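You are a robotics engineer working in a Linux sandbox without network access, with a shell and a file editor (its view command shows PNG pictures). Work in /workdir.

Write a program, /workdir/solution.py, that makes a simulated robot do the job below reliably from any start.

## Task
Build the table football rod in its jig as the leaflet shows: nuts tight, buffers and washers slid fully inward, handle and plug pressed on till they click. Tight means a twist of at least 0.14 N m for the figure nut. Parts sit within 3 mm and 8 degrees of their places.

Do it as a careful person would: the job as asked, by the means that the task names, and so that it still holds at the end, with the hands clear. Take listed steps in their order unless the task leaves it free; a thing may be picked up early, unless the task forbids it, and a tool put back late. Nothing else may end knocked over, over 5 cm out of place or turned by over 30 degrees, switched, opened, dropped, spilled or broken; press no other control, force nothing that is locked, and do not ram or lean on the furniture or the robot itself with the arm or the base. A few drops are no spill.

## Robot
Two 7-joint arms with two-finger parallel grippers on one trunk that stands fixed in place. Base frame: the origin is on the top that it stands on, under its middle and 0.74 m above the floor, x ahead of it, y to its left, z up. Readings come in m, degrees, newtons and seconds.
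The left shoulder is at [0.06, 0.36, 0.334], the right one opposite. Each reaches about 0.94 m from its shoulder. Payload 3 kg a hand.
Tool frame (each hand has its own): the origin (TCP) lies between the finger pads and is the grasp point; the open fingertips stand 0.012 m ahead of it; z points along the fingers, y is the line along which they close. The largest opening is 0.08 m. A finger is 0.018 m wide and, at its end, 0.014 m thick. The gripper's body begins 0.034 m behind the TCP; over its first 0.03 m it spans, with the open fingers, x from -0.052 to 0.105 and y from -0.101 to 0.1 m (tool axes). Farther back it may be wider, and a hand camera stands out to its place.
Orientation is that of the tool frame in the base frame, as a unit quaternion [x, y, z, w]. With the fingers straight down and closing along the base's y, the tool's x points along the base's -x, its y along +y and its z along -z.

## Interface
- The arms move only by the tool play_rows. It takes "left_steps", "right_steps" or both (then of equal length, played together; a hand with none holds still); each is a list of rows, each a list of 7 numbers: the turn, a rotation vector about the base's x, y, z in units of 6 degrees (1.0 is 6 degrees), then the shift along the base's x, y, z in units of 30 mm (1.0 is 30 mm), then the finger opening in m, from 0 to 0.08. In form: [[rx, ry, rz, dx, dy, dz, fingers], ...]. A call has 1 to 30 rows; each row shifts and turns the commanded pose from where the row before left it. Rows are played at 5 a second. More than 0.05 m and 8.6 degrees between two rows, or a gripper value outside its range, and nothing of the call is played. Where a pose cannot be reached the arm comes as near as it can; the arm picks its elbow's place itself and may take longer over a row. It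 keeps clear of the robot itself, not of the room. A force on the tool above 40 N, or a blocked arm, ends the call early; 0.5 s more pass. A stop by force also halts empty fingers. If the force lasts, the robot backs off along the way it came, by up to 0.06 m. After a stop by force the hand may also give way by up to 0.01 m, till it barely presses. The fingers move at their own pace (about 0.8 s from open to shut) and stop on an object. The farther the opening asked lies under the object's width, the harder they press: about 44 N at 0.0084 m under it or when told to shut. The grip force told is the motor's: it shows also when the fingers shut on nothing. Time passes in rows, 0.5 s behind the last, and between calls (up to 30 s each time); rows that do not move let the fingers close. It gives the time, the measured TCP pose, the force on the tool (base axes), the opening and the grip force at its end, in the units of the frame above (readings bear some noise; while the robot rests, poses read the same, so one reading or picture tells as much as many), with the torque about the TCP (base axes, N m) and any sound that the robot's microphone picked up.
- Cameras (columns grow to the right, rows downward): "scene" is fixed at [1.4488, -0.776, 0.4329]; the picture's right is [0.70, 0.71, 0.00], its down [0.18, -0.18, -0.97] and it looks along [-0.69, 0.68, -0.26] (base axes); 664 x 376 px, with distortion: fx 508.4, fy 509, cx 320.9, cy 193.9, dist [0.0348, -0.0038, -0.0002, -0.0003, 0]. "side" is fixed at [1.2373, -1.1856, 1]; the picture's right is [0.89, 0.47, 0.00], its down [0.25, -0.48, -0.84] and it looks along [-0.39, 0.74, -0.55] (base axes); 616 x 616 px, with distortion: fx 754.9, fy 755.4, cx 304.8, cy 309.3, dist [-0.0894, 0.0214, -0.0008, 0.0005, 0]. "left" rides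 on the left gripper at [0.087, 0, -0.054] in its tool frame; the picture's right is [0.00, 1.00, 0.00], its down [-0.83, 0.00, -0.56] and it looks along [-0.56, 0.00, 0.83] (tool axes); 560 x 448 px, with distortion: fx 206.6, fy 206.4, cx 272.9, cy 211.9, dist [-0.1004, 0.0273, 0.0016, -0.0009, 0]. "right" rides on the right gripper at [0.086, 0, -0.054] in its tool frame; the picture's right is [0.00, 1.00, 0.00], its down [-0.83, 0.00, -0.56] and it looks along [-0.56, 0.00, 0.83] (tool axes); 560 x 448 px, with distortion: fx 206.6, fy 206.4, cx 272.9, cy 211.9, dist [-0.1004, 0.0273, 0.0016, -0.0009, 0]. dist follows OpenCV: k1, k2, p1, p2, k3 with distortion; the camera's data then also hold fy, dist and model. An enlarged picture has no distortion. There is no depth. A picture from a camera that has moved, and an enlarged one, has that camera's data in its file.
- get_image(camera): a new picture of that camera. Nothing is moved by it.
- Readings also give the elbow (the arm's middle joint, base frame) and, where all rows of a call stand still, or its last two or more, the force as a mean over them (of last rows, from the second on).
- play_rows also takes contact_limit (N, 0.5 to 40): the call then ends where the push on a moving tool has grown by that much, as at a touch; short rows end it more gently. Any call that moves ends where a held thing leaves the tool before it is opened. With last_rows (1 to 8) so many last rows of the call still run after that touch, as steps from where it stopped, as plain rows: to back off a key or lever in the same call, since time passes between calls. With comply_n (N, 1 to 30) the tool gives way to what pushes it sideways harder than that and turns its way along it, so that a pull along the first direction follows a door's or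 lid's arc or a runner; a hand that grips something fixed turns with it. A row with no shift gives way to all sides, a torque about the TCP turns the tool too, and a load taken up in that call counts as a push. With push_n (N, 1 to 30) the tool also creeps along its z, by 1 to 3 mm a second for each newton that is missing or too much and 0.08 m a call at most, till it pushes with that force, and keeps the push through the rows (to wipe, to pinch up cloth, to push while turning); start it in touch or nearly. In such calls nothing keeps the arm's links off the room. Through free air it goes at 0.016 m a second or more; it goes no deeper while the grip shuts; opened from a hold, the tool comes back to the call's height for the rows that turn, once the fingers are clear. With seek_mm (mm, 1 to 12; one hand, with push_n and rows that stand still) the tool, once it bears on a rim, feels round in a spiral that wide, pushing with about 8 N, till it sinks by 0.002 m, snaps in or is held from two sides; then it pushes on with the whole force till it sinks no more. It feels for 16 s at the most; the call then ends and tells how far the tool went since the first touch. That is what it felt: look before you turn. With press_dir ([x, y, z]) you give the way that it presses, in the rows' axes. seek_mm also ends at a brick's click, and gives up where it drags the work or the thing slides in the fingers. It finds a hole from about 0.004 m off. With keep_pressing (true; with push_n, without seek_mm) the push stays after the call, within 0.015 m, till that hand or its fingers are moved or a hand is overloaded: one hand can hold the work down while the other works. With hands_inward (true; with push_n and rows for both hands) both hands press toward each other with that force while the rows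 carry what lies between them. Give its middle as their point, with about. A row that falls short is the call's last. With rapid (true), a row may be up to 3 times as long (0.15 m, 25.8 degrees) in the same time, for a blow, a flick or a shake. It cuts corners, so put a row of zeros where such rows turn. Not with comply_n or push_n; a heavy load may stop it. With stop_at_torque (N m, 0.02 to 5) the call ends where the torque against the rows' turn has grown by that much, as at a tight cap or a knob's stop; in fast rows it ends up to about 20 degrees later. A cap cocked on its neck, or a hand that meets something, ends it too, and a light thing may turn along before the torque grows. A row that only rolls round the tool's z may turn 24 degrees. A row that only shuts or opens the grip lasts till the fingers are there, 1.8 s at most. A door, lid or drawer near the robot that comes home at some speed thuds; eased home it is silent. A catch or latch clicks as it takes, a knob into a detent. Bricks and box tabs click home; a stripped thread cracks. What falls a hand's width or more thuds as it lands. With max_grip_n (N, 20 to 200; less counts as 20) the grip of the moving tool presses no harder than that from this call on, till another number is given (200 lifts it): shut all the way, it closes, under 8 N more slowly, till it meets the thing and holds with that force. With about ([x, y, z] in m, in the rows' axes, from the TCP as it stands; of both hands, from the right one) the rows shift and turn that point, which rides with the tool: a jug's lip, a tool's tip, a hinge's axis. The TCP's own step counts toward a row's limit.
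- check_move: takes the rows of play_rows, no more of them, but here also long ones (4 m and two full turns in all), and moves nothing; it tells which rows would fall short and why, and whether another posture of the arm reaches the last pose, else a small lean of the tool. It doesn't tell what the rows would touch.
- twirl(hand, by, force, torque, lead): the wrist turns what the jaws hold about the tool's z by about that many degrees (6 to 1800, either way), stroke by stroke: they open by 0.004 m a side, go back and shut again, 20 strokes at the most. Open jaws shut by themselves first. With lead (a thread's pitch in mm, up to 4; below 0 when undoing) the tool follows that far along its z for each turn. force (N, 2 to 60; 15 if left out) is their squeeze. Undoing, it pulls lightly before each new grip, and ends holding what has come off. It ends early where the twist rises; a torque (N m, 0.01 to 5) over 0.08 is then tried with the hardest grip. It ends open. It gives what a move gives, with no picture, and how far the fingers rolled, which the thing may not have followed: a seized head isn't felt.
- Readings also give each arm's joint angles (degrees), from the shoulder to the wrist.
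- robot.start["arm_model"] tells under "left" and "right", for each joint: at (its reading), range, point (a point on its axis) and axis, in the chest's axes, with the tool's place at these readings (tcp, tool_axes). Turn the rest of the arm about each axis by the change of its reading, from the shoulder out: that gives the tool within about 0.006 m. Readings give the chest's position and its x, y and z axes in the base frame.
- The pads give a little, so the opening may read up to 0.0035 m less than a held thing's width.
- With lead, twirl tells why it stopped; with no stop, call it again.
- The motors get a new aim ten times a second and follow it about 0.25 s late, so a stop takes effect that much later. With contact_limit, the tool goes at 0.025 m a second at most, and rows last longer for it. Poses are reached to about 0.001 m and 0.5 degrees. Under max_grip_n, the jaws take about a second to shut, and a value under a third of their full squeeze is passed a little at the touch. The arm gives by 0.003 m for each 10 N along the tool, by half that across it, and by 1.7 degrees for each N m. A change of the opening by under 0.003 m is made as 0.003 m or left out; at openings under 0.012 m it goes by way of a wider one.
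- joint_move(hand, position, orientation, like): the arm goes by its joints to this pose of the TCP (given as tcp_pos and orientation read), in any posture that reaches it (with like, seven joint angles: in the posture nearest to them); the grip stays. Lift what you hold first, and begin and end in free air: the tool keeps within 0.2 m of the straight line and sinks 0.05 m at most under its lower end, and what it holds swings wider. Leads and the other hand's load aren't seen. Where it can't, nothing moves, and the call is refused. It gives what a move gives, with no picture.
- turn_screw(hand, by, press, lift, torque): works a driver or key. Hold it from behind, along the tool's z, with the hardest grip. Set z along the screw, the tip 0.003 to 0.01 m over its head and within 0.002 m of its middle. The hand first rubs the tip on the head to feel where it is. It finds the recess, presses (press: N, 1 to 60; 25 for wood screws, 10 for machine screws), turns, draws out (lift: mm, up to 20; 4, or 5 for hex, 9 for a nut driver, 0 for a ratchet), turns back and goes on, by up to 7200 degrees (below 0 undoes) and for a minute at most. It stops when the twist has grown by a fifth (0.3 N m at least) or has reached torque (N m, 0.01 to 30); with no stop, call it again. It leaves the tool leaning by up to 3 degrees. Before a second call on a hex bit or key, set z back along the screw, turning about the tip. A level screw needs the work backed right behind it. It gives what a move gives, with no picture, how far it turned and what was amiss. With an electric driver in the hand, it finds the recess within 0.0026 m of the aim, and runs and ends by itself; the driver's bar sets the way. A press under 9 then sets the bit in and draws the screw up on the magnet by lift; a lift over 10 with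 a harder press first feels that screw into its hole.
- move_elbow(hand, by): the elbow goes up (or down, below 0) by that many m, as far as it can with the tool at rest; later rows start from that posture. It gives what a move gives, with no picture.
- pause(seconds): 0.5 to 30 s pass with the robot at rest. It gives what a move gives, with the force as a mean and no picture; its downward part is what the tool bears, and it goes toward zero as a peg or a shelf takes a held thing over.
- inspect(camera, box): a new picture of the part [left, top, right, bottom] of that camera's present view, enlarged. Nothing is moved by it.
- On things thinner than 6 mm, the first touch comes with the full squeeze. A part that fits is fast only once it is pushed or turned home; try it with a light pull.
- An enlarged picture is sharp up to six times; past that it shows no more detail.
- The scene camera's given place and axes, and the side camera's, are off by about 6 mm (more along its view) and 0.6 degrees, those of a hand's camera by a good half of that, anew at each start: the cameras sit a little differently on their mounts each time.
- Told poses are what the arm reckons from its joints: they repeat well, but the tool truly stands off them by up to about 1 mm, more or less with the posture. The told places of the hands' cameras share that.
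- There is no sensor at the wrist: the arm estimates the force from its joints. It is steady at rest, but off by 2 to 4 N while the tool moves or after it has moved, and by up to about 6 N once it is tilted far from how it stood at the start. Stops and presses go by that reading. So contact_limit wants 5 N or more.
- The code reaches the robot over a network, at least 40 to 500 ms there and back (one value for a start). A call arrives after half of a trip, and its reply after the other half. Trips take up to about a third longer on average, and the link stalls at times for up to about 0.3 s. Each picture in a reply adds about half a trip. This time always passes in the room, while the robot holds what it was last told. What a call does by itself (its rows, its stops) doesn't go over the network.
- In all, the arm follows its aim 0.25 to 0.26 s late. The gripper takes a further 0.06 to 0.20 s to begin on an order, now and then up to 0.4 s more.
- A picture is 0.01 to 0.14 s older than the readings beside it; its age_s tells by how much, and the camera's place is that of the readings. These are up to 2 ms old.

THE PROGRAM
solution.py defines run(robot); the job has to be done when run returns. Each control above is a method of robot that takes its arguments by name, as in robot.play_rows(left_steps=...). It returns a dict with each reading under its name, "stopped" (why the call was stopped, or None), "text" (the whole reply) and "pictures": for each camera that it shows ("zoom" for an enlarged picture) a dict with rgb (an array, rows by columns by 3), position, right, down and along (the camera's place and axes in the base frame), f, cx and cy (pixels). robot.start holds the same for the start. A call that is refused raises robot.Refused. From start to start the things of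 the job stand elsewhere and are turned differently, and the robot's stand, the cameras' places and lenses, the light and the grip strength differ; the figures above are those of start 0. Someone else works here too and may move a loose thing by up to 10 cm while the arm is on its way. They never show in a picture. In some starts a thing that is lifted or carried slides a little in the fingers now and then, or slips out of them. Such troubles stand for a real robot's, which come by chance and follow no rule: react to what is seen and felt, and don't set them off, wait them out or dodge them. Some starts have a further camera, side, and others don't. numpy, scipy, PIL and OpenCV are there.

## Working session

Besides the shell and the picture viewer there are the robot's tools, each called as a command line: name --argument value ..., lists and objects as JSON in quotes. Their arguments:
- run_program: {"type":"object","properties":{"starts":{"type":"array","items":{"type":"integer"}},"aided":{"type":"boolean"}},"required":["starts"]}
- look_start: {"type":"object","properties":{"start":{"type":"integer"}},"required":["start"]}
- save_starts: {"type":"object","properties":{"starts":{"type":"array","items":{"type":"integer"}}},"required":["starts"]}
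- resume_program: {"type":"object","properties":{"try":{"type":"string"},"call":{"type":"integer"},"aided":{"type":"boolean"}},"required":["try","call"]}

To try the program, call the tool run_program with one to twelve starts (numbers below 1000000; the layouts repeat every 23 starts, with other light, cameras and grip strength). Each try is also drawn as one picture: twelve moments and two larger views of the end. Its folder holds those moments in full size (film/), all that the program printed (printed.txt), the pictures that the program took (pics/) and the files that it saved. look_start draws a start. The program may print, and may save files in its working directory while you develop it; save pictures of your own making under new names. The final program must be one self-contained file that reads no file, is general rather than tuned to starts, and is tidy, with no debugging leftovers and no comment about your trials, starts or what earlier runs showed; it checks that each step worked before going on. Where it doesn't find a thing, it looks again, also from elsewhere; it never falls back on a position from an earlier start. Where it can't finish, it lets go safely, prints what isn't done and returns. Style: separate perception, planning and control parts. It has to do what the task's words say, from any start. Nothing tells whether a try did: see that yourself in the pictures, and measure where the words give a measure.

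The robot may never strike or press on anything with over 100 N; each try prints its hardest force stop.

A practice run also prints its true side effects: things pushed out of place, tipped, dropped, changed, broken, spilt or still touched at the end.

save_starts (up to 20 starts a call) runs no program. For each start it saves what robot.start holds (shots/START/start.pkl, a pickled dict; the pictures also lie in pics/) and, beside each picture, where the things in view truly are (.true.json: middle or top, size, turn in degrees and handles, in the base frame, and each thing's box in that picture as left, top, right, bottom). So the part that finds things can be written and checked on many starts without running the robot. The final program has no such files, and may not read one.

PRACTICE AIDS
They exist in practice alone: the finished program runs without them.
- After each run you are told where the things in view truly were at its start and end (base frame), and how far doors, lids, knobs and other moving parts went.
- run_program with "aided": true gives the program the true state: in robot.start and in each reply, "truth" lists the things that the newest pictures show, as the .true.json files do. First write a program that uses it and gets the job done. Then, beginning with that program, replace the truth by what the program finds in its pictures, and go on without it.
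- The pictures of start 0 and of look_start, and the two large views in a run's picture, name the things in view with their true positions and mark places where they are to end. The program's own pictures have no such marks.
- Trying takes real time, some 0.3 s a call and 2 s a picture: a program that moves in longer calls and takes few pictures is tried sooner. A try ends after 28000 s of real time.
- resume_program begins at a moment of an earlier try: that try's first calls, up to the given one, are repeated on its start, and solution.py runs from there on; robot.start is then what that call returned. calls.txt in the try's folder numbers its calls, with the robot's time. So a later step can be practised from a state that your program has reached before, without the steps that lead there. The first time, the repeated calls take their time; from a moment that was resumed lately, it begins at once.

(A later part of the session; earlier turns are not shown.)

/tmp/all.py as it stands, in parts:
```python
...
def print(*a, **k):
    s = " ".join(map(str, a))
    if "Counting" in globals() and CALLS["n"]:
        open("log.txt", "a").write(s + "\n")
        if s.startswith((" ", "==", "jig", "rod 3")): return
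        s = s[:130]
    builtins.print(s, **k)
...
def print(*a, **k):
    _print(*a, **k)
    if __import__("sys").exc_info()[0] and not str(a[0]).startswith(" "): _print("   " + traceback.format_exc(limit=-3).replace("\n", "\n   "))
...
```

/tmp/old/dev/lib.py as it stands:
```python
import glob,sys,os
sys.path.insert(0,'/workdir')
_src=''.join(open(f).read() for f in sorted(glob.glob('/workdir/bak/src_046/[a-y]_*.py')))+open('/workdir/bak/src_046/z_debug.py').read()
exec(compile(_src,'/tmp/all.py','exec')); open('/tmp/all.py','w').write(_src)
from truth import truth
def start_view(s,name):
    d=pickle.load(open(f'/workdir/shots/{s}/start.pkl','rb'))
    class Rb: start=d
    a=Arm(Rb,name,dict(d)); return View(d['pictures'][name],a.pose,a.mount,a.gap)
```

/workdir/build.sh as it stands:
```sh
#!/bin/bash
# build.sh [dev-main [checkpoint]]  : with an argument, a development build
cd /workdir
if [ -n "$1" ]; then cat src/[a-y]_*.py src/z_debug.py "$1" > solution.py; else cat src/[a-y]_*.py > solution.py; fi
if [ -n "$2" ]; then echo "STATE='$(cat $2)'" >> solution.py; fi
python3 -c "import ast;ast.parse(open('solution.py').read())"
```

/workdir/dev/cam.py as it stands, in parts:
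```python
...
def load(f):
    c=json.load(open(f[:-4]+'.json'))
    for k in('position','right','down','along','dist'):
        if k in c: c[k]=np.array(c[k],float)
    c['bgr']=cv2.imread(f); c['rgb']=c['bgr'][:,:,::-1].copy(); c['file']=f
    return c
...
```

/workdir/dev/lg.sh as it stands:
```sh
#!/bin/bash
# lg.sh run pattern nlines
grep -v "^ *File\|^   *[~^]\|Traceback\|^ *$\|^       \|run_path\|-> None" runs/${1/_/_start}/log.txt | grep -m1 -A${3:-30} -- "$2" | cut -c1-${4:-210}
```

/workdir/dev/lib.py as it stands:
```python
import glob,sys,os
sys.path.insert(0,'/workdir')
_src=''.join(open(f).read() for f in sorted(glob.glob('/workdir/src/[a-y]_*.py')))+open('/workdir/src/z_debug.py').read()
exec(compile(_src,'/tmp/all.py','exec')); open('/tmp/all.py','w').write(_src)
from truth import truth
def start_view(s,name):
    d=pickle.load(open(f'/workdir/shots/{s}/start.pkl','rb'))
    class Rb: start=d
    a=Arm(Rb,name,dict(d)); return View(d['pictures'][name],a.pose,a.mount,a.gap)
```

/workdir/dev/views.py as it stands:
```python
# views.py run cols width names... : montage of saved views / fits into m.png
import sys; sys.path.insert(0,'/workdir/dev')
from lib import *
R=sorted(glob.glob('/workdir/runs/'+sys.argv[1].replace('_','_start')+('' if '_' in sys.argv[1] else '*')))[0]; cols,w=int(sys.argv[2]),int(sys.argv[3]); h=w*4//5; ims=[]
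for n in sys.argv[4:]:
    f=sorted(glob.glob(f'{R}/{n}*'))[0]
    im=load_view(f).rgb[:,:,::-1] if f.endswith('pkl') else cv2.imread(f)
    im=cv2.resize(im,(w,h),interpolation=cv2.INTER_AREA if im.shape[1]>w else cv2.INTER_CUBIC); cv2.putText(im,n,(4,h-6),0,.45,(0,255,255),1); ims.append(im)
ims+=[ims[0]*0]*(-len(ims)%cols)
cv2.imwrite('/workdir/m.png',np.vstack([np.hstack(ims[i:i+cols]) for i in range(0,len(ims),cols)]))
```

View /workdir/m.png

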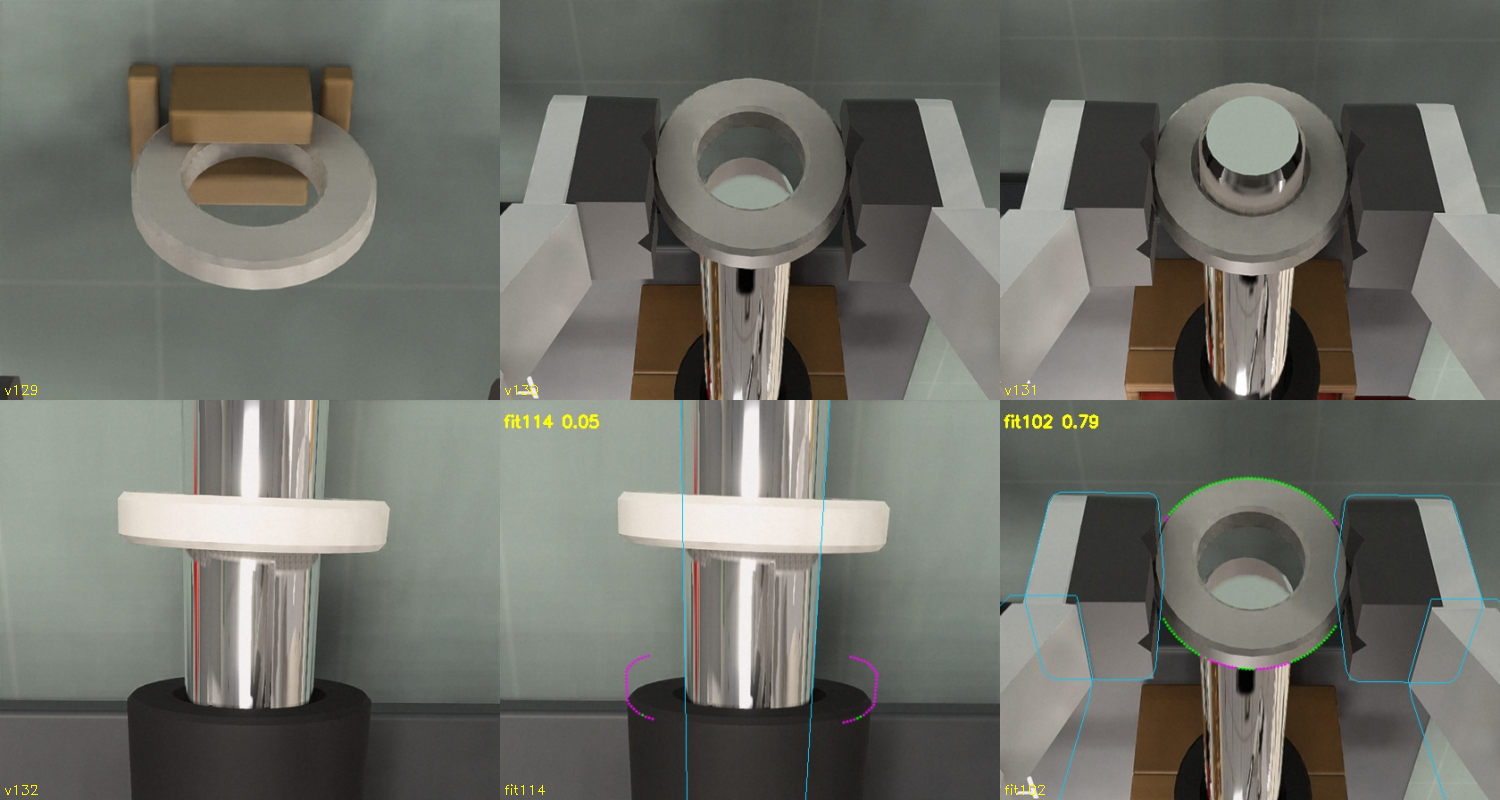

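```bash
cd /workdir; dev/lg.sh 054_88 "== right buffer" 60 260 | grep -v "^   *\(r = \|raise\|self\.\|arm\.\|return\|if \)" | head -70
```

```text
== right buffer (call 344 t 1068.4 v115 fit105)
   measure figure [ 454.58 -155.47   54.48    0.12   -0.04   -0.38] d [-0.21 -0.18 -0.65  0.12 -0.04 -0.24] share 0.93 fit106
   rod end [ 454.31 -265.47   54.48    0.      0.    179.86]
   confirm buffer [ 650.56 -315.7    22.56    0.      0.     -0.01] True share 1.00 fit107
   feel right at [ 650.6 -315.3   27.4] short [-0.04 -0.4   0.16] F [-0.4  0.6  2.3] 
   took buffer (0, 0, 0) slant (0, 0) tool [ 650.56 -315.68   42.55 -180.      0.    -90.01] lean 0 held [   0.    0.    5. -180.    0.  -90.] gap 25.1
   feel right at [ 454.5 -282.2   59.5] short [-0.23 -0.27 -0.02] F [-0.9  0.7  0.7] 
   load [ 454.39 -282.2    54.45    0.79    0.02 -179.93] held [  -0.01    0.11    5.05 -179.37   -0.02   89.85] gap 25.1 F [-0.9  0.7  0.7] share 0.96 fit108
   feel right at [ 454.4 -268.5   59. ] short [ 0.01 -0.04  0.53] F [-0.4  0.6  0.6] 
   load [ 454.27 -268.55   54.02    0.35    0.11  179.65] held [   0.1     0.13    4.98 -179.08   -0.03   89.7 ] gap 25.1 F [-0.4  0.6  0.6] share 0.99 fit109
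   feel right at [ 454.3 -185.6   59. ] short [0.34 0.03 0.45] F [-0.3 -0.1  0.2] 
== sliding the right buffer in (call 369 t 1117.1 v120 fit109)
   measure buffer [ 454.04 -186.08   54.22   -0.      0.    179.94] d [-0.68 -0.47 -0.3   0.   -0.    0.08] share 0.96 fit110
== left buffer (call 371 t 1119.1 v121 fit110)
   measure figure [454.9  145.29  54.88   0.03  -0.04   1.32] d [-0.62  0.58 -0.25  0.03 -0.04  1.46] share 0.84 fit111
   measure rod [454.62 328.22  54.56  -0.07  -0.     0.04] d [-1.35  0.51 -0.56 -0.07 -0.    0.18] share 1.00 fit112
   rod end [454.56 365.29  54.5   -0.1    0.     0.09]
   confirm buffer [581.17 445.15  22.62  -0.    -0.    -0.02] True share 0.99 fit113
   feel left at [581.2 444.9  27. ] short [-0.03  0.25  0.62] F [ 0.2 -0.7 -2. ] 
   [390 play_rows t=1147.3] stopped in row 3 (left hand): the held thing left the tool; the commanded pose is now the measured one
left buffer: the fingers missed the buffer
jig [456.16  -5.29  41.12   0.     0.    -0.14]
  handle 651.8,429.8,-0; plug 596.4,79.4,-1; buffer 580.2,445.8,-0; washer 579.8,374.8,-1; washer 578.3,-314.3,-0
   measure figure [454.81 145.45  54.93   0.03  -0.05   1.26] d [-0.71  0.74 -0.19  0.03 -0.05  1.4 ] share 0.92 fit119
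   measure rod [454.62 328.01  54.34  -0.04  -0.     0.04] d [-1.35  0.31 -0.79 -0.04 -0.    0.18] share 0.99 fit120
   rod end [454.58 365.44  54.22  -0.19  -0.     0.06]
   confirm buffer [579.51 445.98  22.62  -0.    -0.     0.07] True share 1.00 fit121
   feel left at [579.7 445.9  27.2] short [-0.19  0.08  0.42] F [-0.3 -0.6 -0.7] 
   [424 play_rows t=1201.4] stopped in row 3 (left hand): the held thing left the tool; the commanded pose is now the measured one
left buffer: the fingers missed the buffer
jig [456.16  -5.29  41.12   0.     0.    -0.14]
  handle 651.9,429.7,-0; plug 596.7,79.6,-1; buffer 581.6,444.0,1; washer 579.7,374.7,-0; washer 577.8,-314.7,0
   measure figure [454.63 145.35  54.92   0.01  -0.04   1.37] d [-0.9   0.64 -0.21  0.01 -0.04  1.51] share 0.91 fit127
   measure rod [454.82 328.11  54.49  -0.04  -0.    -0.06] d [-1.15  0.41 -0.64 -0.04 -0.    0.08] share 0.99 fit128
   rod end [454.86 365.35  54.4   -0.14   0.    -0.06]
   confirm buffer [580.61 444.06  22.66  -0.01   0.     0.55] True share 0.95 fit129
   feel left at [580.1 445.7  25.6] short [ 0.5  -0.33  0.31] F [ 0.   0.6 -1. ] 
   [459 play_rows t=1259.4] stopped in row 7 (left hand): the held thing left the tool; the commanded pose is now the measured one
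left buffer: a move was stopped: stopped in row 7 (left hand): the held thing left the tool; the commanded pose is now the measured one
   load [580.44 445.31  58.82   0.77  -0.08   0.46] held [   2.01   -0.16    4.67 -157.22   -0.01   90.05] gap 23.5 F [ 1.   0.8 -1.8] share 0.98 fit130
   feel left at [580.9 444.1  28. ] short [-0.13 -0.08 -0.26] F [ 1.8 -0.1 -1. ] 
   confirm buffer [580.68 443.81  22.64  -0.01   0.     0.48] True share 0.93 fit131
   laid down at None
jig [456.16  -5.29  41.12   0.     0.    -0.14]
  handle 651.7,430.1,-0; plug 596.4,79.7,-1; washer 579.6,374.9,-1; buffer 581.4,443.4,0; washer 577.9,-315.1,0
   measure figure [454.93 145.28  54.85   0.03  -0.06   1.23] d [-0.59  0.57 -0.27  0.04 -0.06  1.37] share 0.91 fit137
   measure rod [454.82 328.43  54.77  -0.08  -0.     0.06] d [-1.15  0.72 -0.36 -0.08 -0.    0.2 ] share 1.00 fit138
   rod end [454.8  365.28  54.75  -0.03   0.     0.04]
   confirm buffer [580.71 443.73  22.64  -0.02   0.     0.39] True share 0.96 fit139
   feel left at [581.  444.8  26.1] short [-0.29  0.24 -0.21] F [-0.6 -0.6 -2. ] 
   [503 play_rows t=1332.0] stopped in row 7 (left hand): the held thing left the tool; the commanded pose is now the measured one
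left buffer: a move was stopped: stopped in row 7 (left hand): the held thing left the tool; the commanded pose is now the measured one
jig [456.16  -5.29  41.12   0.     0.    -0.14]
  handle 652.1,430.1,-0; plug 596.6,79.4,-1; washer 580.0,375.0,-1; buffer 581.1,442.7,-2; washer 578.2,-315.0,0
   measure figure [454.92 145.34  54.94   0.03  -0.05   1.3 ] d [-0.6   0.63 -0.19  0.03 -0.05  1.44] share 0.91 fit145
   measure rod [454.86 328.26  54.7   -0.08  -0.     0.08] d [-1.11  0.55 -0.42 -0.08 -0.    0.22] share 0.99 fit146
   rod end [454.84 365.34  54.66  -0.07   0.     0.02]
   confirm buffer [580.24 443.7   22.53   0.01  -0.    -1.6 ] True share 0.96 fit147
   feel left at [580.2 445.   26.1] short [ 0.08  0.01 -0.32] F [ 1.7  0.2 -0.4] 
   [538 play_rows t=1387.2] stopped in row 7 (left hand): the held thing left the tool; the commanded pose is now the measured one
left buffer: a move was stopped: stopped in row 7 (left hand): the held thing left the tool; the commanded pose is now the measured one
```

```bash
cd /workdir; grep -h "took buffer" runs/05*/log.txt runs/04*/log.txt | sed 's/.*gap //' | sort -n | uniq -c | tr '\n' ';'; echo; grep -l "left the tool" runs/0[45]*/log.txt | wc -l; grep -h "took washer" runs/054*/log.txt | sed 's/.*gap //' | sort -n | uniq -c | tr '\n' ';'
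```

```text
      1 20.5;      1 20.6;      1 20.9;      1 21.0;      2 24.8;      4 24.9;      4 25.0;     10 25.1;     20 25.2;     10 25.3;     10 25.4;     16 25.5;      2 25.6;      2 25.7;      1 25.8;
14
      7 25.4;      7 25.5;      4 25.6;      2 25.7;
```

```bash
cd /workdir; sed -n 383,392p runs/054_start88/calls.txt | cut -c1-200; grep "left the tool" runs/0[345]*/log.txt | grep play_rows | cut -c1-150; cd dev; python3 views.py 054_88 3 500 fit113 fit130 fit108
```

```text
383 1136.1 s inspect
384 1137.4 s play_rows
385 1139.1 s joint_move
386 1141.4 s play_rows
387 1141.6 s inspect
388 1142.8 s play_rows
389 1145.9 s play_rows
390 1147.3 s play_rows
391 1148.6 s play_rows
392 1151.2 s play_rows
runs/038_start10/log.txt:   [353 play_rows t=1052.2] stopped in row 3 (right hand): the held thing left the tool; the commanded pose is now the measur
runs/038_start10/log.txt:   [355 play_rows t=1055.8] stopped in row 7 (right hand): the held thing left the tool; the commanded pose is now the measur
runs/038_start12/log.txt:   [149 play_rows t=206.8] stopped in row 4 (left hand): the held thing left the tool; the commanded pose is now the measured
runs/038_start7/log.txt:   [77 play_rows t=111.6] stopped in row 4 (right hand): the held thing left the tool; the commanded pose is now the measured 
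runs/038_start7/log.txt:   [255 play_rows t=408.9] heard: thud | stopped in row 7 (left hand): the held thing left the tool; the commanded pose is now
runs/038_start8/log.txt:   [114 play_rows t=175.1] stopped in row 10 (left hand): the held thing left the tool; the commanded pose is now the measured
runs/041_start119/log.txt:   [143 play_rows t=278.8] heard: thud | stopped in row 9 (right hand): the held thing left the tool; the commanded pose is 
runs/041_start121/log.txt:   [236 play_rows t=403.2] stopped in row 7 (right hand): the held thing left the tool; the commanded pose is now the measur
runs/044_start116/log.txt:   [253 play_rows t=444.5] stopped in row 7 (right hand): the held thing left the tool; the commanded pose is now the measur
runs/044_start120/log.txt:   [543 play_rows t=1351.3] heard: thud | stopped in row 11 (right hand): the held thing left the tool; the commanded pose i
runs/044_start123/log.txt:   [124 play_rows t=179.6] stopped in row 4 (right hand): the held thing left the tool; the commanded pose is now the measur
runs/044_start129/log.txt:   [197 play_rows t=342.4] stopped in row 5 (left hand): the held thing left the tool; the commanded pose is now the measure
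runs/044_start129/log.txt:   [397 play_rows t=1164.8] stopped in row 3 (left hand): the held thing left the tool; the commanded pose is now the measur
runs/044_start129/log.txt:   [399 play_rows t=1169.2] stopped in row 9 (left hand): the held thing left the tool; the commanded pose is now the measur
runs/045_start131/log.txt:   [220 play_rows t=361.1] stopped in row 19 (right hand): the held thing left the tool; the commanded pose is now the measu
runs/045_start135/log.txt:   [113 play_rows t=186.8] stopped in row 17 (left hand): the held thing left the tool; the commanded pose is now the measur
runs/045_start135/log.txt:   [277 play_rows t=465.5] stopped in row 15 (left hand): the held thing left the tool; the commanded pose is now the measur
runs/045_start136/log.txt:   [162 play_rows t=306.0] heard: thud | stopped in row 10 (right hand): the held thing left the tool; the commanded pose is
runs/045_start136/log.txt:   [238 play_rows t=448.9] stopped in row 1 (left hand): the held thing left the tool; the commanded pose is now the measure
runs/046_start142/log.txt:   [238 play_rows t=310.3] stopped in row 4 (right hand): the held thing left the tool; the commanded pose is now the measur
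runs/047_start152/log.txt:   [465 play_rows t=833.1] stopped in row 11 (right hand): the held thing left the tool; the commanded pose is now the measu
runs/054_start71/log.txt:   [385 play_rows t=1206.0] stopped in row 3 (right hand): the held thing left the tool; the commanded pose is now the measur
runs/054_start87/log.txt:   [388 play_rows t=1129.5] stopped in row 3 (right hand): the held thing left the tool; the commanded pose is now the measur
runs/054_start87/log.txt:   [530 play_rows t=1383.4] stopped in row 8 (left hand): the held thing left the tool; the commanded pose is now the measure
runs/054_start88/log.txt:   [390 play_rows t=1147.3] stopped in row 3 (left hand): the held thing left the tool; the commanded pose is now the measure
runs/054_start88/log.txt:   [424 play_rows t=1201.4] stopped in row 3 (left hand): the held thing left the tool; the commanded pose is now the measure
runs/054_start88/log.txt:   [459 play_rows t=1259.4] stopped in row 7 (left hand): the held thing left the tool; the commanded pose is now the measure
runs/054_start88/log.txt:   [503 play_rows t=1332.0] stopped in row 7 (left hand): the held thing left the tool; the commanded pose is now the measure
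runs/054_start88/log.txt:   [538 play_rows t=1387.2] stopped in row 7 (left hand): the held thing left the tool; the commanded pose is now the measure
runs/054_start88/log.txt:   [579 play_rows t=1457.2] stopped in row 3 (left hand): the held thing left the tool; the commanded pose is now the measure
```

View /workdir/m.png

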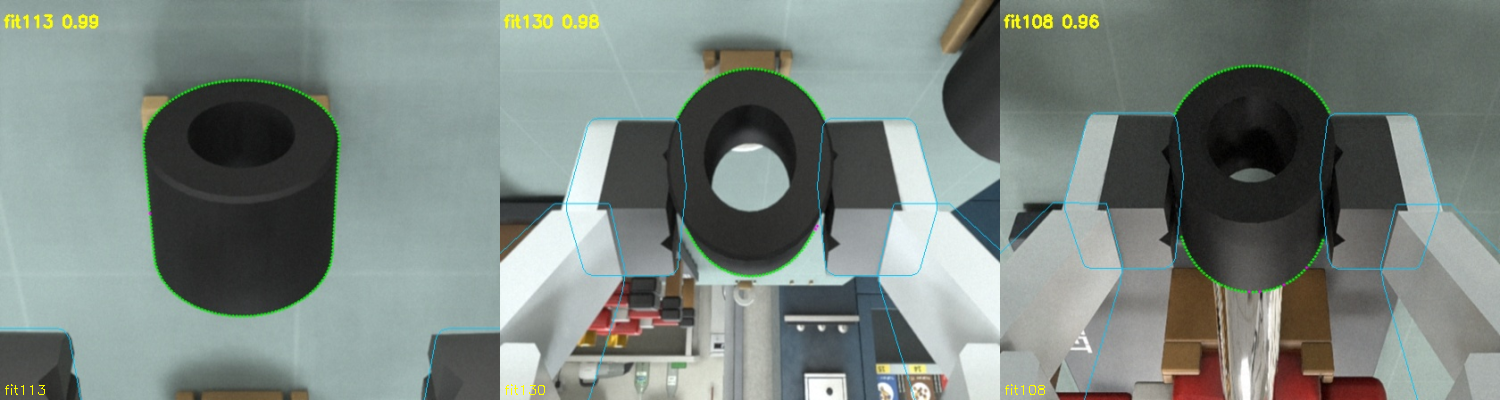

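```bash
cd /workdir; cat > dev/squeeze.py <<'EOF'
def run(robot):
    import builtins
    def st(o, n=3, **k):
        r = robot.play_rows(**{HAND + "_steps": [[0, 0, 0, 0, 0, 0, o * 1e-3]] * n}, **k)
        return f"{r[HAND + '_finger_gap'] * 1e3:.1f}/{r[HAND + '_finger_force']:.1f}{'S' if r['stopped'] else ''}"
    HAND = "left"
    for asked in (24, 23, 22, 21, 20, 19, 17):
        out = []
        for start in (41, 37, 41, 30):
            st(41); st(start)
            out.append(st(asked) + ">" + st(asked))
        builtins.print(asked, " ".join(out))
    out = []
    for start in (41, 37, 41):
        st(start); out.append(st(27) + ">" + st(24) + ">" + st(21) + ">" + st(24))
    builtins.print("steps", " ".join(out))
    st(41)
EOF
./build.sh dev/squeeze.py
```

```text
(no output)
```

resume_program --try "054_start88" --call 389

```text
start 88: the program ran to its end; ended at 1339 s after 128 calls; force stops 0; side effects: none; picture: runs/055_start88/film.png
truly, at the start (base frame, m): figure back middle [0.62, -0.225, 0.028], turned 90.0 degrees; figure front middle [0.507, 0.297, 0.016], turned 63.0 degrees; figure back middle [0.62, -0.155, 0.028], turned 90.0 degrees; figure front middle [0.641, 0.281, 0.016], turned 60.0 degrees; figure back middle [0.62, -0.085, 0.028], turned 90.0 degrees; figure front middle [0.404, 0.268, 0.016], turned -170.0 degrees; football rod middle [0.361, 0.065, 0.035], turned 180.0 degrees; rod buffer middle [0.651, -0.315, 0.022], turned 180.0 degrees; rod washer middle [0.578, -0.315, 0.022], turned 0.0 degrees; rod buffer middle [0.581, 0.445, 0.022], turned 180.0 degrees; rod washer middle [0.578, 0.375, 0.022], turned 0.0 degrees; figure nut middle [0.66, 0.01, 0.014], turned 90.0 degrees; figure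 nut middle [0.66, 0.06, 0.014], turned 90.0 degrees; figure nut middle [0.66, 0.11, 0.014], turned 90.0 degrees; rod handle middle [0.651, 0.43, 0.025], turned 180.0 degrees; handle plug middle [0.596, 0.081, 0.022], turned -124.0 degrees
truly, at the end (base frame, m): figure back middle [0.472, -0.155, 0.06], turned 90.0 degrees; figure front middle [0.472, -0.155, 0.062], turned 90.0 degrees; figure back middle [0.472, -0.005, 0.06], turned 90.0 degrees; figure front middle [0.472, -0.005, 0.062], turned 90.0 degrees; figure back middle [0.472, 0.145, 0.06], turned 91.0 degrees; figure front middle [0.472, 0.146, 0.062], turned 91.0 degrees; football rod middle [0.455, 0.051, 0.055], turned 0.0 degrees; rod buffer middle [0.455, -0.186, 0.054], turned -180.0 degrees; rod washer middle [0.579, -0.315, 0.022], turned 0.0 degrees; rod buffer middle [0.58, 0.456, 0.022], turned 0.0 degrees; rod washer middle [0.579, 0.375, 0.022], turned 0.0 degrees; figure nut middle [0.455, -0.155, 0.074], turned 59.0 degrees; figure nut middle [0.455, -0.005, 0.074], turned 69.0 degrees; figure nut middle [0.455, 0.145, 0.074], turned 69.0 degrees; rod handle middle [0.651, 0.43, 0.025], turned 180.0 degrees; handle plug middle [0.595, 0.081, 0.022], turned -155.0 degrees
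24 21.4/29.8S>25.0/7.1 24.3/7.9>24.3/7.9 24.3/7.8>24.3/7.2 21.1/29.2S>24.3/0.2
23 21.0/32.9S>21.0/33.4 23.2/4.0S>24.3/7.8 20.8/32.1S>20.8/32.3 24.0/9.1>24.2/9.8
22 23.4/13.2>23.4/13.3 23.7/11.7>23.7/12.1 23.7/12.2>23.7/12.1 23.5/12.2>23.5/12.4
21 22.7/17.2>22.7/16.9 23.0/14.9>23.0/16.2 23.0/15.0>23.0/15.3 23.0/15.7>23.0/15.7
20 22.4/18.6>22.6/18.8 22.4/21.9>22.4/21.1 22.6/18.8>22.6/19.1 22.6/18.7>22.6/18.4
19 21.9/22.7>21.9/23.6 21.8/23.2>21.8/22.8 22.1/23.0>22.1/23.6 21.9/23.4>21.9/24.0
17 21.0/26.4>21.1/27.8 21.1/28.6>21.1/29.6 21.6/29.9>21.1/33.4 21.4/29.4>21.1/33.3
steps 27.0/0.0>21.3/31.0S>22.9/17.6>23.8/14.4 27.2/1.0>21.4/31.9S>20.6/39.9S>25.0/5.6 26.9/0.1>24.5/7.8>23.0/15.1>21.1/29.9
```

```bash
cd /workdir; grep -l "took buffer.*gap 2[0-3]" runs/*/log.txt runs/*/printed.txt 2>/dev/null; for f in $(grep -l "took buffer.*gap 2[0-3]" runs/*/log.txt | head -3); do grep -A7 -m1 "took buffer.*gap 2[0-3]" $f | cut -c1-200; done; grep -n "BUFFER: Grip" bak/*/c_planning.py | cut -c1-140 | head; ls bak
```

```text
runs/041_start120/log.txt
runs/044_start119/log.txt
runs/044_start126/log.txt
   took buffer (0, np.float64(0.0), 4) slant (0, 0) tool [ 621.91  445.34   42.3  -180.      0.    179.63] lean 0 held [  -0.    0.    5. -180.    0. -180.] gap 20.9
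   load [591.82 448.23  58.58   0.09  30.09  44.98] held [   0.74    0.08    5.02 -179.91  -30.09 -179.95] gap 20.9 F [ 2.5 -0.6 -4.2] share 0.73 fit148
   [498 play_rows t=1264.9] stopped in row 10 (left hand): touch; 
   feel left at [591.3 446.7  30.7] short [-0.57 -0.07 -3.65] F [ 0.2 -2.7  1. ] STOP
left buffer: the buffer is not where it was expected
   Traceback (most recent call last):
     File "solution.py", line 1294, in measure_lying
       return self.measure(arm, kind, guess, lying_spread(kind), 8 * MM)
   took buffer (0, np.float64(0.0), 4) slant (0, 0) tool [ 614.91 -304.73   42.5  -180.     -0.   -179.51] lean 0 held [  0.   0.   5. 180.   0. 180.] gap 21.0
   load [ 608.1  -271.23   58.75    0.21    0.21   45.02] held [  -0.47    0.18    5.65 -179.89   -0.25 -179.84] gap 21.0 F [ 0.   0.2 -0.9] share 0.88 fit151
   feel right at [ 607.9 -272.4   28.5] short [-0.13 -0.07 -0.28] F [ 0.1  0.1 -1.3] 
   confirm buffer [ 608.4  -272.46   22.49    0.     -0.     45.11] True share 0.92 fit152
   laid down at [ 608.   -272.     22.57    0.      0.     45.  ]
   confirm buffer [ 608.95 -272.16   22.43    0.01   -0.     45.07] True share 1.00 fit153
   feel right at [ 609.1 -272.1   27.4] short [-0.15 -0.06  0.03] F [ 0.1  0.6 -0.7] 
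   took buffer (0, 0, 0) slant (0, 0) tool [ 609.   -272.19   42.47 -180.      0.    -44.93] lean 0 held [  0.   0.   5. 180.   0. -90.] gap 25.3
   took buffer (0, np.float64(0.0), 4) slant (0, 0) tool [ 621.6   444.69   42.55 -180.      0.    179.51] lean 0 held [  0.   0.   5. 180.   0. 180.] gap 20.5
   load [592.11 447.56  58.96   0.15  -0.1   44.71] held [  -0.1    -0.04    4.94 -179.91   -0.05 -179.94] gap 20.5 F [0.2 0.5 0.1] share 0.77 fit156
   [524 play_rows t=1334.7] stopped in row 10 (left hand): touch; 
   feel left at [591.9 447.9  31.1] short [-0.01  0.06 -3.58] F [0.3 0.7 2.7] STOP
   closer buffer [592.   448.    22.57   0.     0.    45.  ] -> [617.03 465.06  21.38   0.25   0.    32.2 ] share 0.81 2.0s v186 fit158
   confirm buffer [602.97 453.69  22.58  -0.     0.    44.77] False share 0.81 fit158
   laid down at [592.   448.    22.57   0.     0.    45.  ]
   confirm buffer [617.07 465.6   21.43   0.25   0.    32.51] True share 1.00 fit159
bak/src_038/c_planning.py:24:                 BUFFER: Grip((0, 0, 5), 27 * MM, ACROSS, 3 * MM),
bak/src_046/c_planning.py:37:         BUFFER: Grip((0, 0, 0), 5, 27 * MM, ACROSS, 3 * MM),
bak/src_047/c_planning.py:42:         BUFFER: Grip((0, 0, 0), 5, 27 * MM, ACROSS, 3 * MM),
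bak/src_050/c_planning.py:42:         BUFFER: Grip((0, 0, 0), 5, 27 * MM, ACROSS, 3 * MM),
bak/src_054/c_planning.py:42:         BUFFER: Grip((0, 0, 0), 5, 27 * MM, ACROSS, 3 * MM),
src_038
src_046
src_047
src_050
src_054
```

```bash
cd /workdir; dev/lg.sh 054_80 "== figure back 3" 16 330 | grep -v "^   *\(r = \|raise\|self\.\|arm\.\|return\|if \)"; sed -n 108,118p runs/054_start80/joints.txt | sed 's/R \[.*L /L /' | cut -c1-160; cat dev/p1.py; python3 - <<'EOF'
import pickle
d=pickle.load(open('/workdir/shots/0/start.pkl','rb'))
m=d['arm_model']['left']
for k,v in m.items(): print(k,v)
EOF
```

```text
== figure back 3 (call 103 t 153.7 v48 fit30)
   confirm figure front [395.48 309.37   8.96   0.    -0.01 -75.24] True share 1.00 fit31
   feel left at [413.3 241.7  21.6] short [ 0.02 -0.01  0.37] F [-1.   0.3  0.4] 
   took figure front [70.   0.   3.7] slant (0, 0) tool [413.34 241.7   37.   180.     0.01 104.77] lean 0 held [ 70.   0.  13. 180.   0. 180.] gap 23.2
   [114 play_rows t=177.0] left hand out of reach, approached as far as the arm can: row 19 (row 19: the arm would meet the robot's body; short by 0.016 m and 0.0 degrees)
figure back 3: the left arm fell short of its goal
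   load [395.51 309.62  51.06  -0.33  -0.2  -75.64] held [  69.94   -0.05   12.99  179.99    0.24 -179.98] gap 23.2 F [-1.2  0.4 -0.4] share 1.00 fit32
   feel left at [413.7 240.9  21.7] short [-0.31  0.81 -0.03] F [-0.7  2.1  1.6] 
   confirm figure front [395.48 308.85   8.95   0.    -0.02 -75.08] True share 1.00 fit33
   laid down at None
jig [456.23  -5.52  40.97   0.     0.    -0.05]
  rod 361.9,344.7,-0;  front 579.9,226.1,173;  front 549.9,328.4,-177; handle 652.2,430.5,-0; plug 596.2,80.3,0; nut 660.6,110.1,-0; buffer 582.5,445.6,-0; washer 579.8,375.4,-0;  front 396.1,309.8,-75; e back 602.4,-85.5,-0; buffer 651.7,-315.5,0; washer 578.9,-315.6,-180; nut 660.6,9.5,-0; nut 660.7,59.4,-0
   confirm figure front [395.92 308.76   8.93   0.    -0.02 -75.18] True share 1.00 fit50
   feel left at [413.4 241.1  22.4] short [ 0.43 -0.01 -0.45] F [-1.4 -0.4  0.9] 
   took figure front [70.   0.   3.7] slant (0, 0) tool [ 413.87  241.09   37.   -180.      0.02  104.82] lean 0 held [  70.    0.   13. -180.    0. -180.] gap 23.2
   [158 play_rows t=240.3] left hand out of reach, approached as far as the arm can: row 19 (row 19: the arm would meet the robot's body; short by 0.016 m and 0.0 degrees)
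figure back 3: the left arm fell short of its goal
199 play_rows 296.9 L [ 16  32  -1 128   2  21   6] [579 226  22] e[288 296 559]
200 play_rows 298.5 L [ 16  32  -1 128   2  21   7] [579 225  22] e[287 296 560]
201 play_rows 300.5 L [ 16  30  -2 128   2  22   7] [579 225  37] e[279 298 568]
202 play_rows 307.4 L [ -10   28   23  129  -23   27 -149] [577 224  64] e[277 367 578]
203 play_rows 308.6 L [ -10   28   23  129  -23   27 -149] [577 224  64] e[277 367 578]
205 play_rows 310.4 L [  -9   31   21  128  -25   25 -148] [577 224  42] e[290 366 565]
206 play_rows 313.4 L [  -7   34   19  127  -27   23 -146] [578 224  22] e[302 364 553]
207 play_rows 314.8 L [  -7   34   19  127  -27   23 -146] [576 224  22] e[302 364 554]
208 play_rows 318.0 L [ -11   28   23  129  -24   27 -149] [576 224  64] e[277 368 578]
210 play_rows 323.3 L [ -2  10  16 160 -15  11 -46] [414 242  64] e[192 340 632]
212 play_rows 324.5 L [  0  11  15 159 -17  10 -44] [414 241  58] e[200 340 628]
from lib import *
import time
st=pickle.loads(zlib.decompress(base64.b64decode(open('/workdir/runs/016_start2/ck_survey.txt').read())))
LAY=pickle.load(open('/workdir/dev/lay.pkl','rb'))
class FA:
    def __init__(s,side): s.side=side; s.load=None; s.shoulder=np.array([.06,.36*side,.334])
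    failures=[]; has_failed_at=Arm.has_failed_at; reaches=Arm.reaches; bearing=Arm.bearing; wrist_turn=Arm.wrist_turn
    yaw=Arm.yaw
L,R=FA(1),FA(-1)
def arm_at(*poses): return L if sum(p[1,3] for p in poses)>0 else R
def way_in(*a): return next(ways_in(*a),None)
ims=[]
_wo=way_out
def way_out(*a):
    try: return _wo(*a)
    except Trouble: return None
C=np.array([apply(T,(.0175,0,0)) for l in LAY.values() for T in l]); print(C.min(0),C.max(0))
def gap(a,b):
    A=Chart.drawn(a);Bm=Chart.drawn(b); return cv2.distanceTransform(1-A,cv2.DIST_L2,5)[Bm>0].min()*2
fixed=[o for n,p in st['loose'] if n not in('figure front','rod') for o in Part(KINDS[n],p).outlines]+Part(PLATE,st['jig']).outlines
rest=[box((343,379),(270,290),(9,40))]
print('min gaps',[min(gap(Part(FRONT,T).outlines,o) for l in LAY.values() for T in l) for o in (fixed,rest)],min(gap(Part(FRONT,l[i]).outlines,Part(FRONT,l[i-1]).outlines) for l in LAY.values() for i in range(3)))
rng=np.random.default_rng(0); N=int(sys.argv[1]) if len(sys.argv)>1 else 0
for s in range(23,23+N):
    l=[]
    while len(l)<3:
        T=shift(rng.uniform(C[:,0].min()-.005,C[:,0].max()+.005),rng.uniform(C[:,1].min()-.005,C[:,1].max()+.005),.009)@turn(z=rng.uniform(0,360))@shift(-.0175); o=Part(FRONT,T).outlines
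        if np.vstack(o)[:,0].max()<.70 and gap(o,fixed)>14 and gap(o,rest)>1 and all(gap(o,Part(FRONT,U).outlines)>20 for U in l): l.append(T)
    LAY[s]=l
for s in LAY:
    b=Bench(st['jig']); b.on_mat,b.wood=st['on_mat'],st['wood']
    b.loose=[Part(KINDS[n],p) for n,p in st['loose'] if n not in('figure front',)]+[Part(FRONT,T) for T in LAY[s]]
    backs=b.all_of(BACK)
    for k in (0,1): b.loose.remove(backs[k]); b.fitted.append(Part(BACK,b.seat(k)))
    b.rests|=grown(Chart.drawn(b.all_of(ROD)[0].outlines),12)>0
    out=[];t0=time.time()
    def aside(parts):
        for p in parts:
            arm=arm_at(p.pose); w=way_to_take(b,arm,p,shifting_grips(p.kind))
            if w:
                g,tool,_o,o=w
                if o is None: out.append('CAUGHT'); continue
                out.extend([f'out{(o[:2]*1e3).round()}'] if o.any() else []); b.loose.remove(p); arm.load=Load(p.kind,inverse(tool)@p.pose,g,p.pose)
                q=free_place(b,arm); out.append(f"move g{g.point[0]} s{g.slant[0]} z{(tool[2,3]-b.mat)*1e3:.0f} {p6(p.pose)[[0,1,5]].round()}->{None if q is None else p6(q)[[0,1,5]].round()}"); b.loose.append(Part(p.kind,q if q is not None else p.pose)); return True
    for _ in range(10):
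        relief=b.relief_with_figures(b.all_of(FRONT,BACK))
        hind=[p for p in b.all_of(FRONT) if not way_in(relief,arm_at(p.pose),fitting_grips(FRONT),p.pose,b.seat(1))]
        if not aside(hind): break
    out.append('|')
    b.loose=[p for p in b.loose if p.kind not in(ROD,BACK)]; b.fitted+=[Part(BACK,b.seat(2)),Part(ROD,b.seat(1)@BAND_FROM_MIDDLE_HOLE)]
    def fetch(k):
        for _ in range(5):
            parts=sorted(b.all_of(FRONT),key=lambda p:length(origin(p.pose)-origin(b.seat(k))))
            for p in parts:
                a=arm_at(p.pose,b.seat(k)); w=way_to_take(b,a,p,fitting_grips(FRONT),b.seat(k))
                if w: o=way_out(b,p,w[1],.03); out.extend(['CAUGHT2'] if o is None else [f'out{(o[:2]*1e3).round()}'] if o.any() else []); b.loose.remove(p); b.fitted.append(Part(FRONT,b.seat(k))); out.append(f"{'RL'[a.side>0]}{(w[1][2,3]-b.mat)*1e3:.0f}"); return
            if not aside(parts) and not aside(b.neighbours(parts[0])): break
        out.append(f'NOFIT{k}')
    for k in range(3): fetch(k)
    print(s,f"{time.time()-t0:.1f}s",'; '.join(out))
at [2.04, 4.03, 2.7, 116.24, -0.21, 59.75, 4.87]
range [[-164.0, 164.0], [-99.0, 99.0], [-164.0, 164.0], [6.0, 174.0], [-164.0, 164.0], [-33.0, 179.0], [-209.0, 119.0]]
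point [[0.06, 0.36, 0.0], [0.06, 0.36, 0.0], [0.0822, 0.3592, 0.3153], [0.1642, 0.3524, 0.3095], [0.5362, 0.3212, 0.1872], [0.5362, 0.3212, 0.1872], [0.6238, 0.3138, 0.0801]]
axis [[0.0, 0.0, -1.0], [0.0356, 0.9994, 0.0], [-0.0703, 0.0025, -0.9975], [0.0825, 0.9966, -0.0033], [-0.8606, 0.0729, 0.5041], [0.0843, 0.9964, -0.0002], [0.0003, 0.0002, 1.0]]
slides [False, False, False, False, False, False, False]
tcp [0.6238, 0.3138, -0.0199]
tool_axes [[-1.0, -0.0006, 0.0003], [-0.0006, 1.0, -0.0002], [-0.0003, -0.0002, -1.0]]
```

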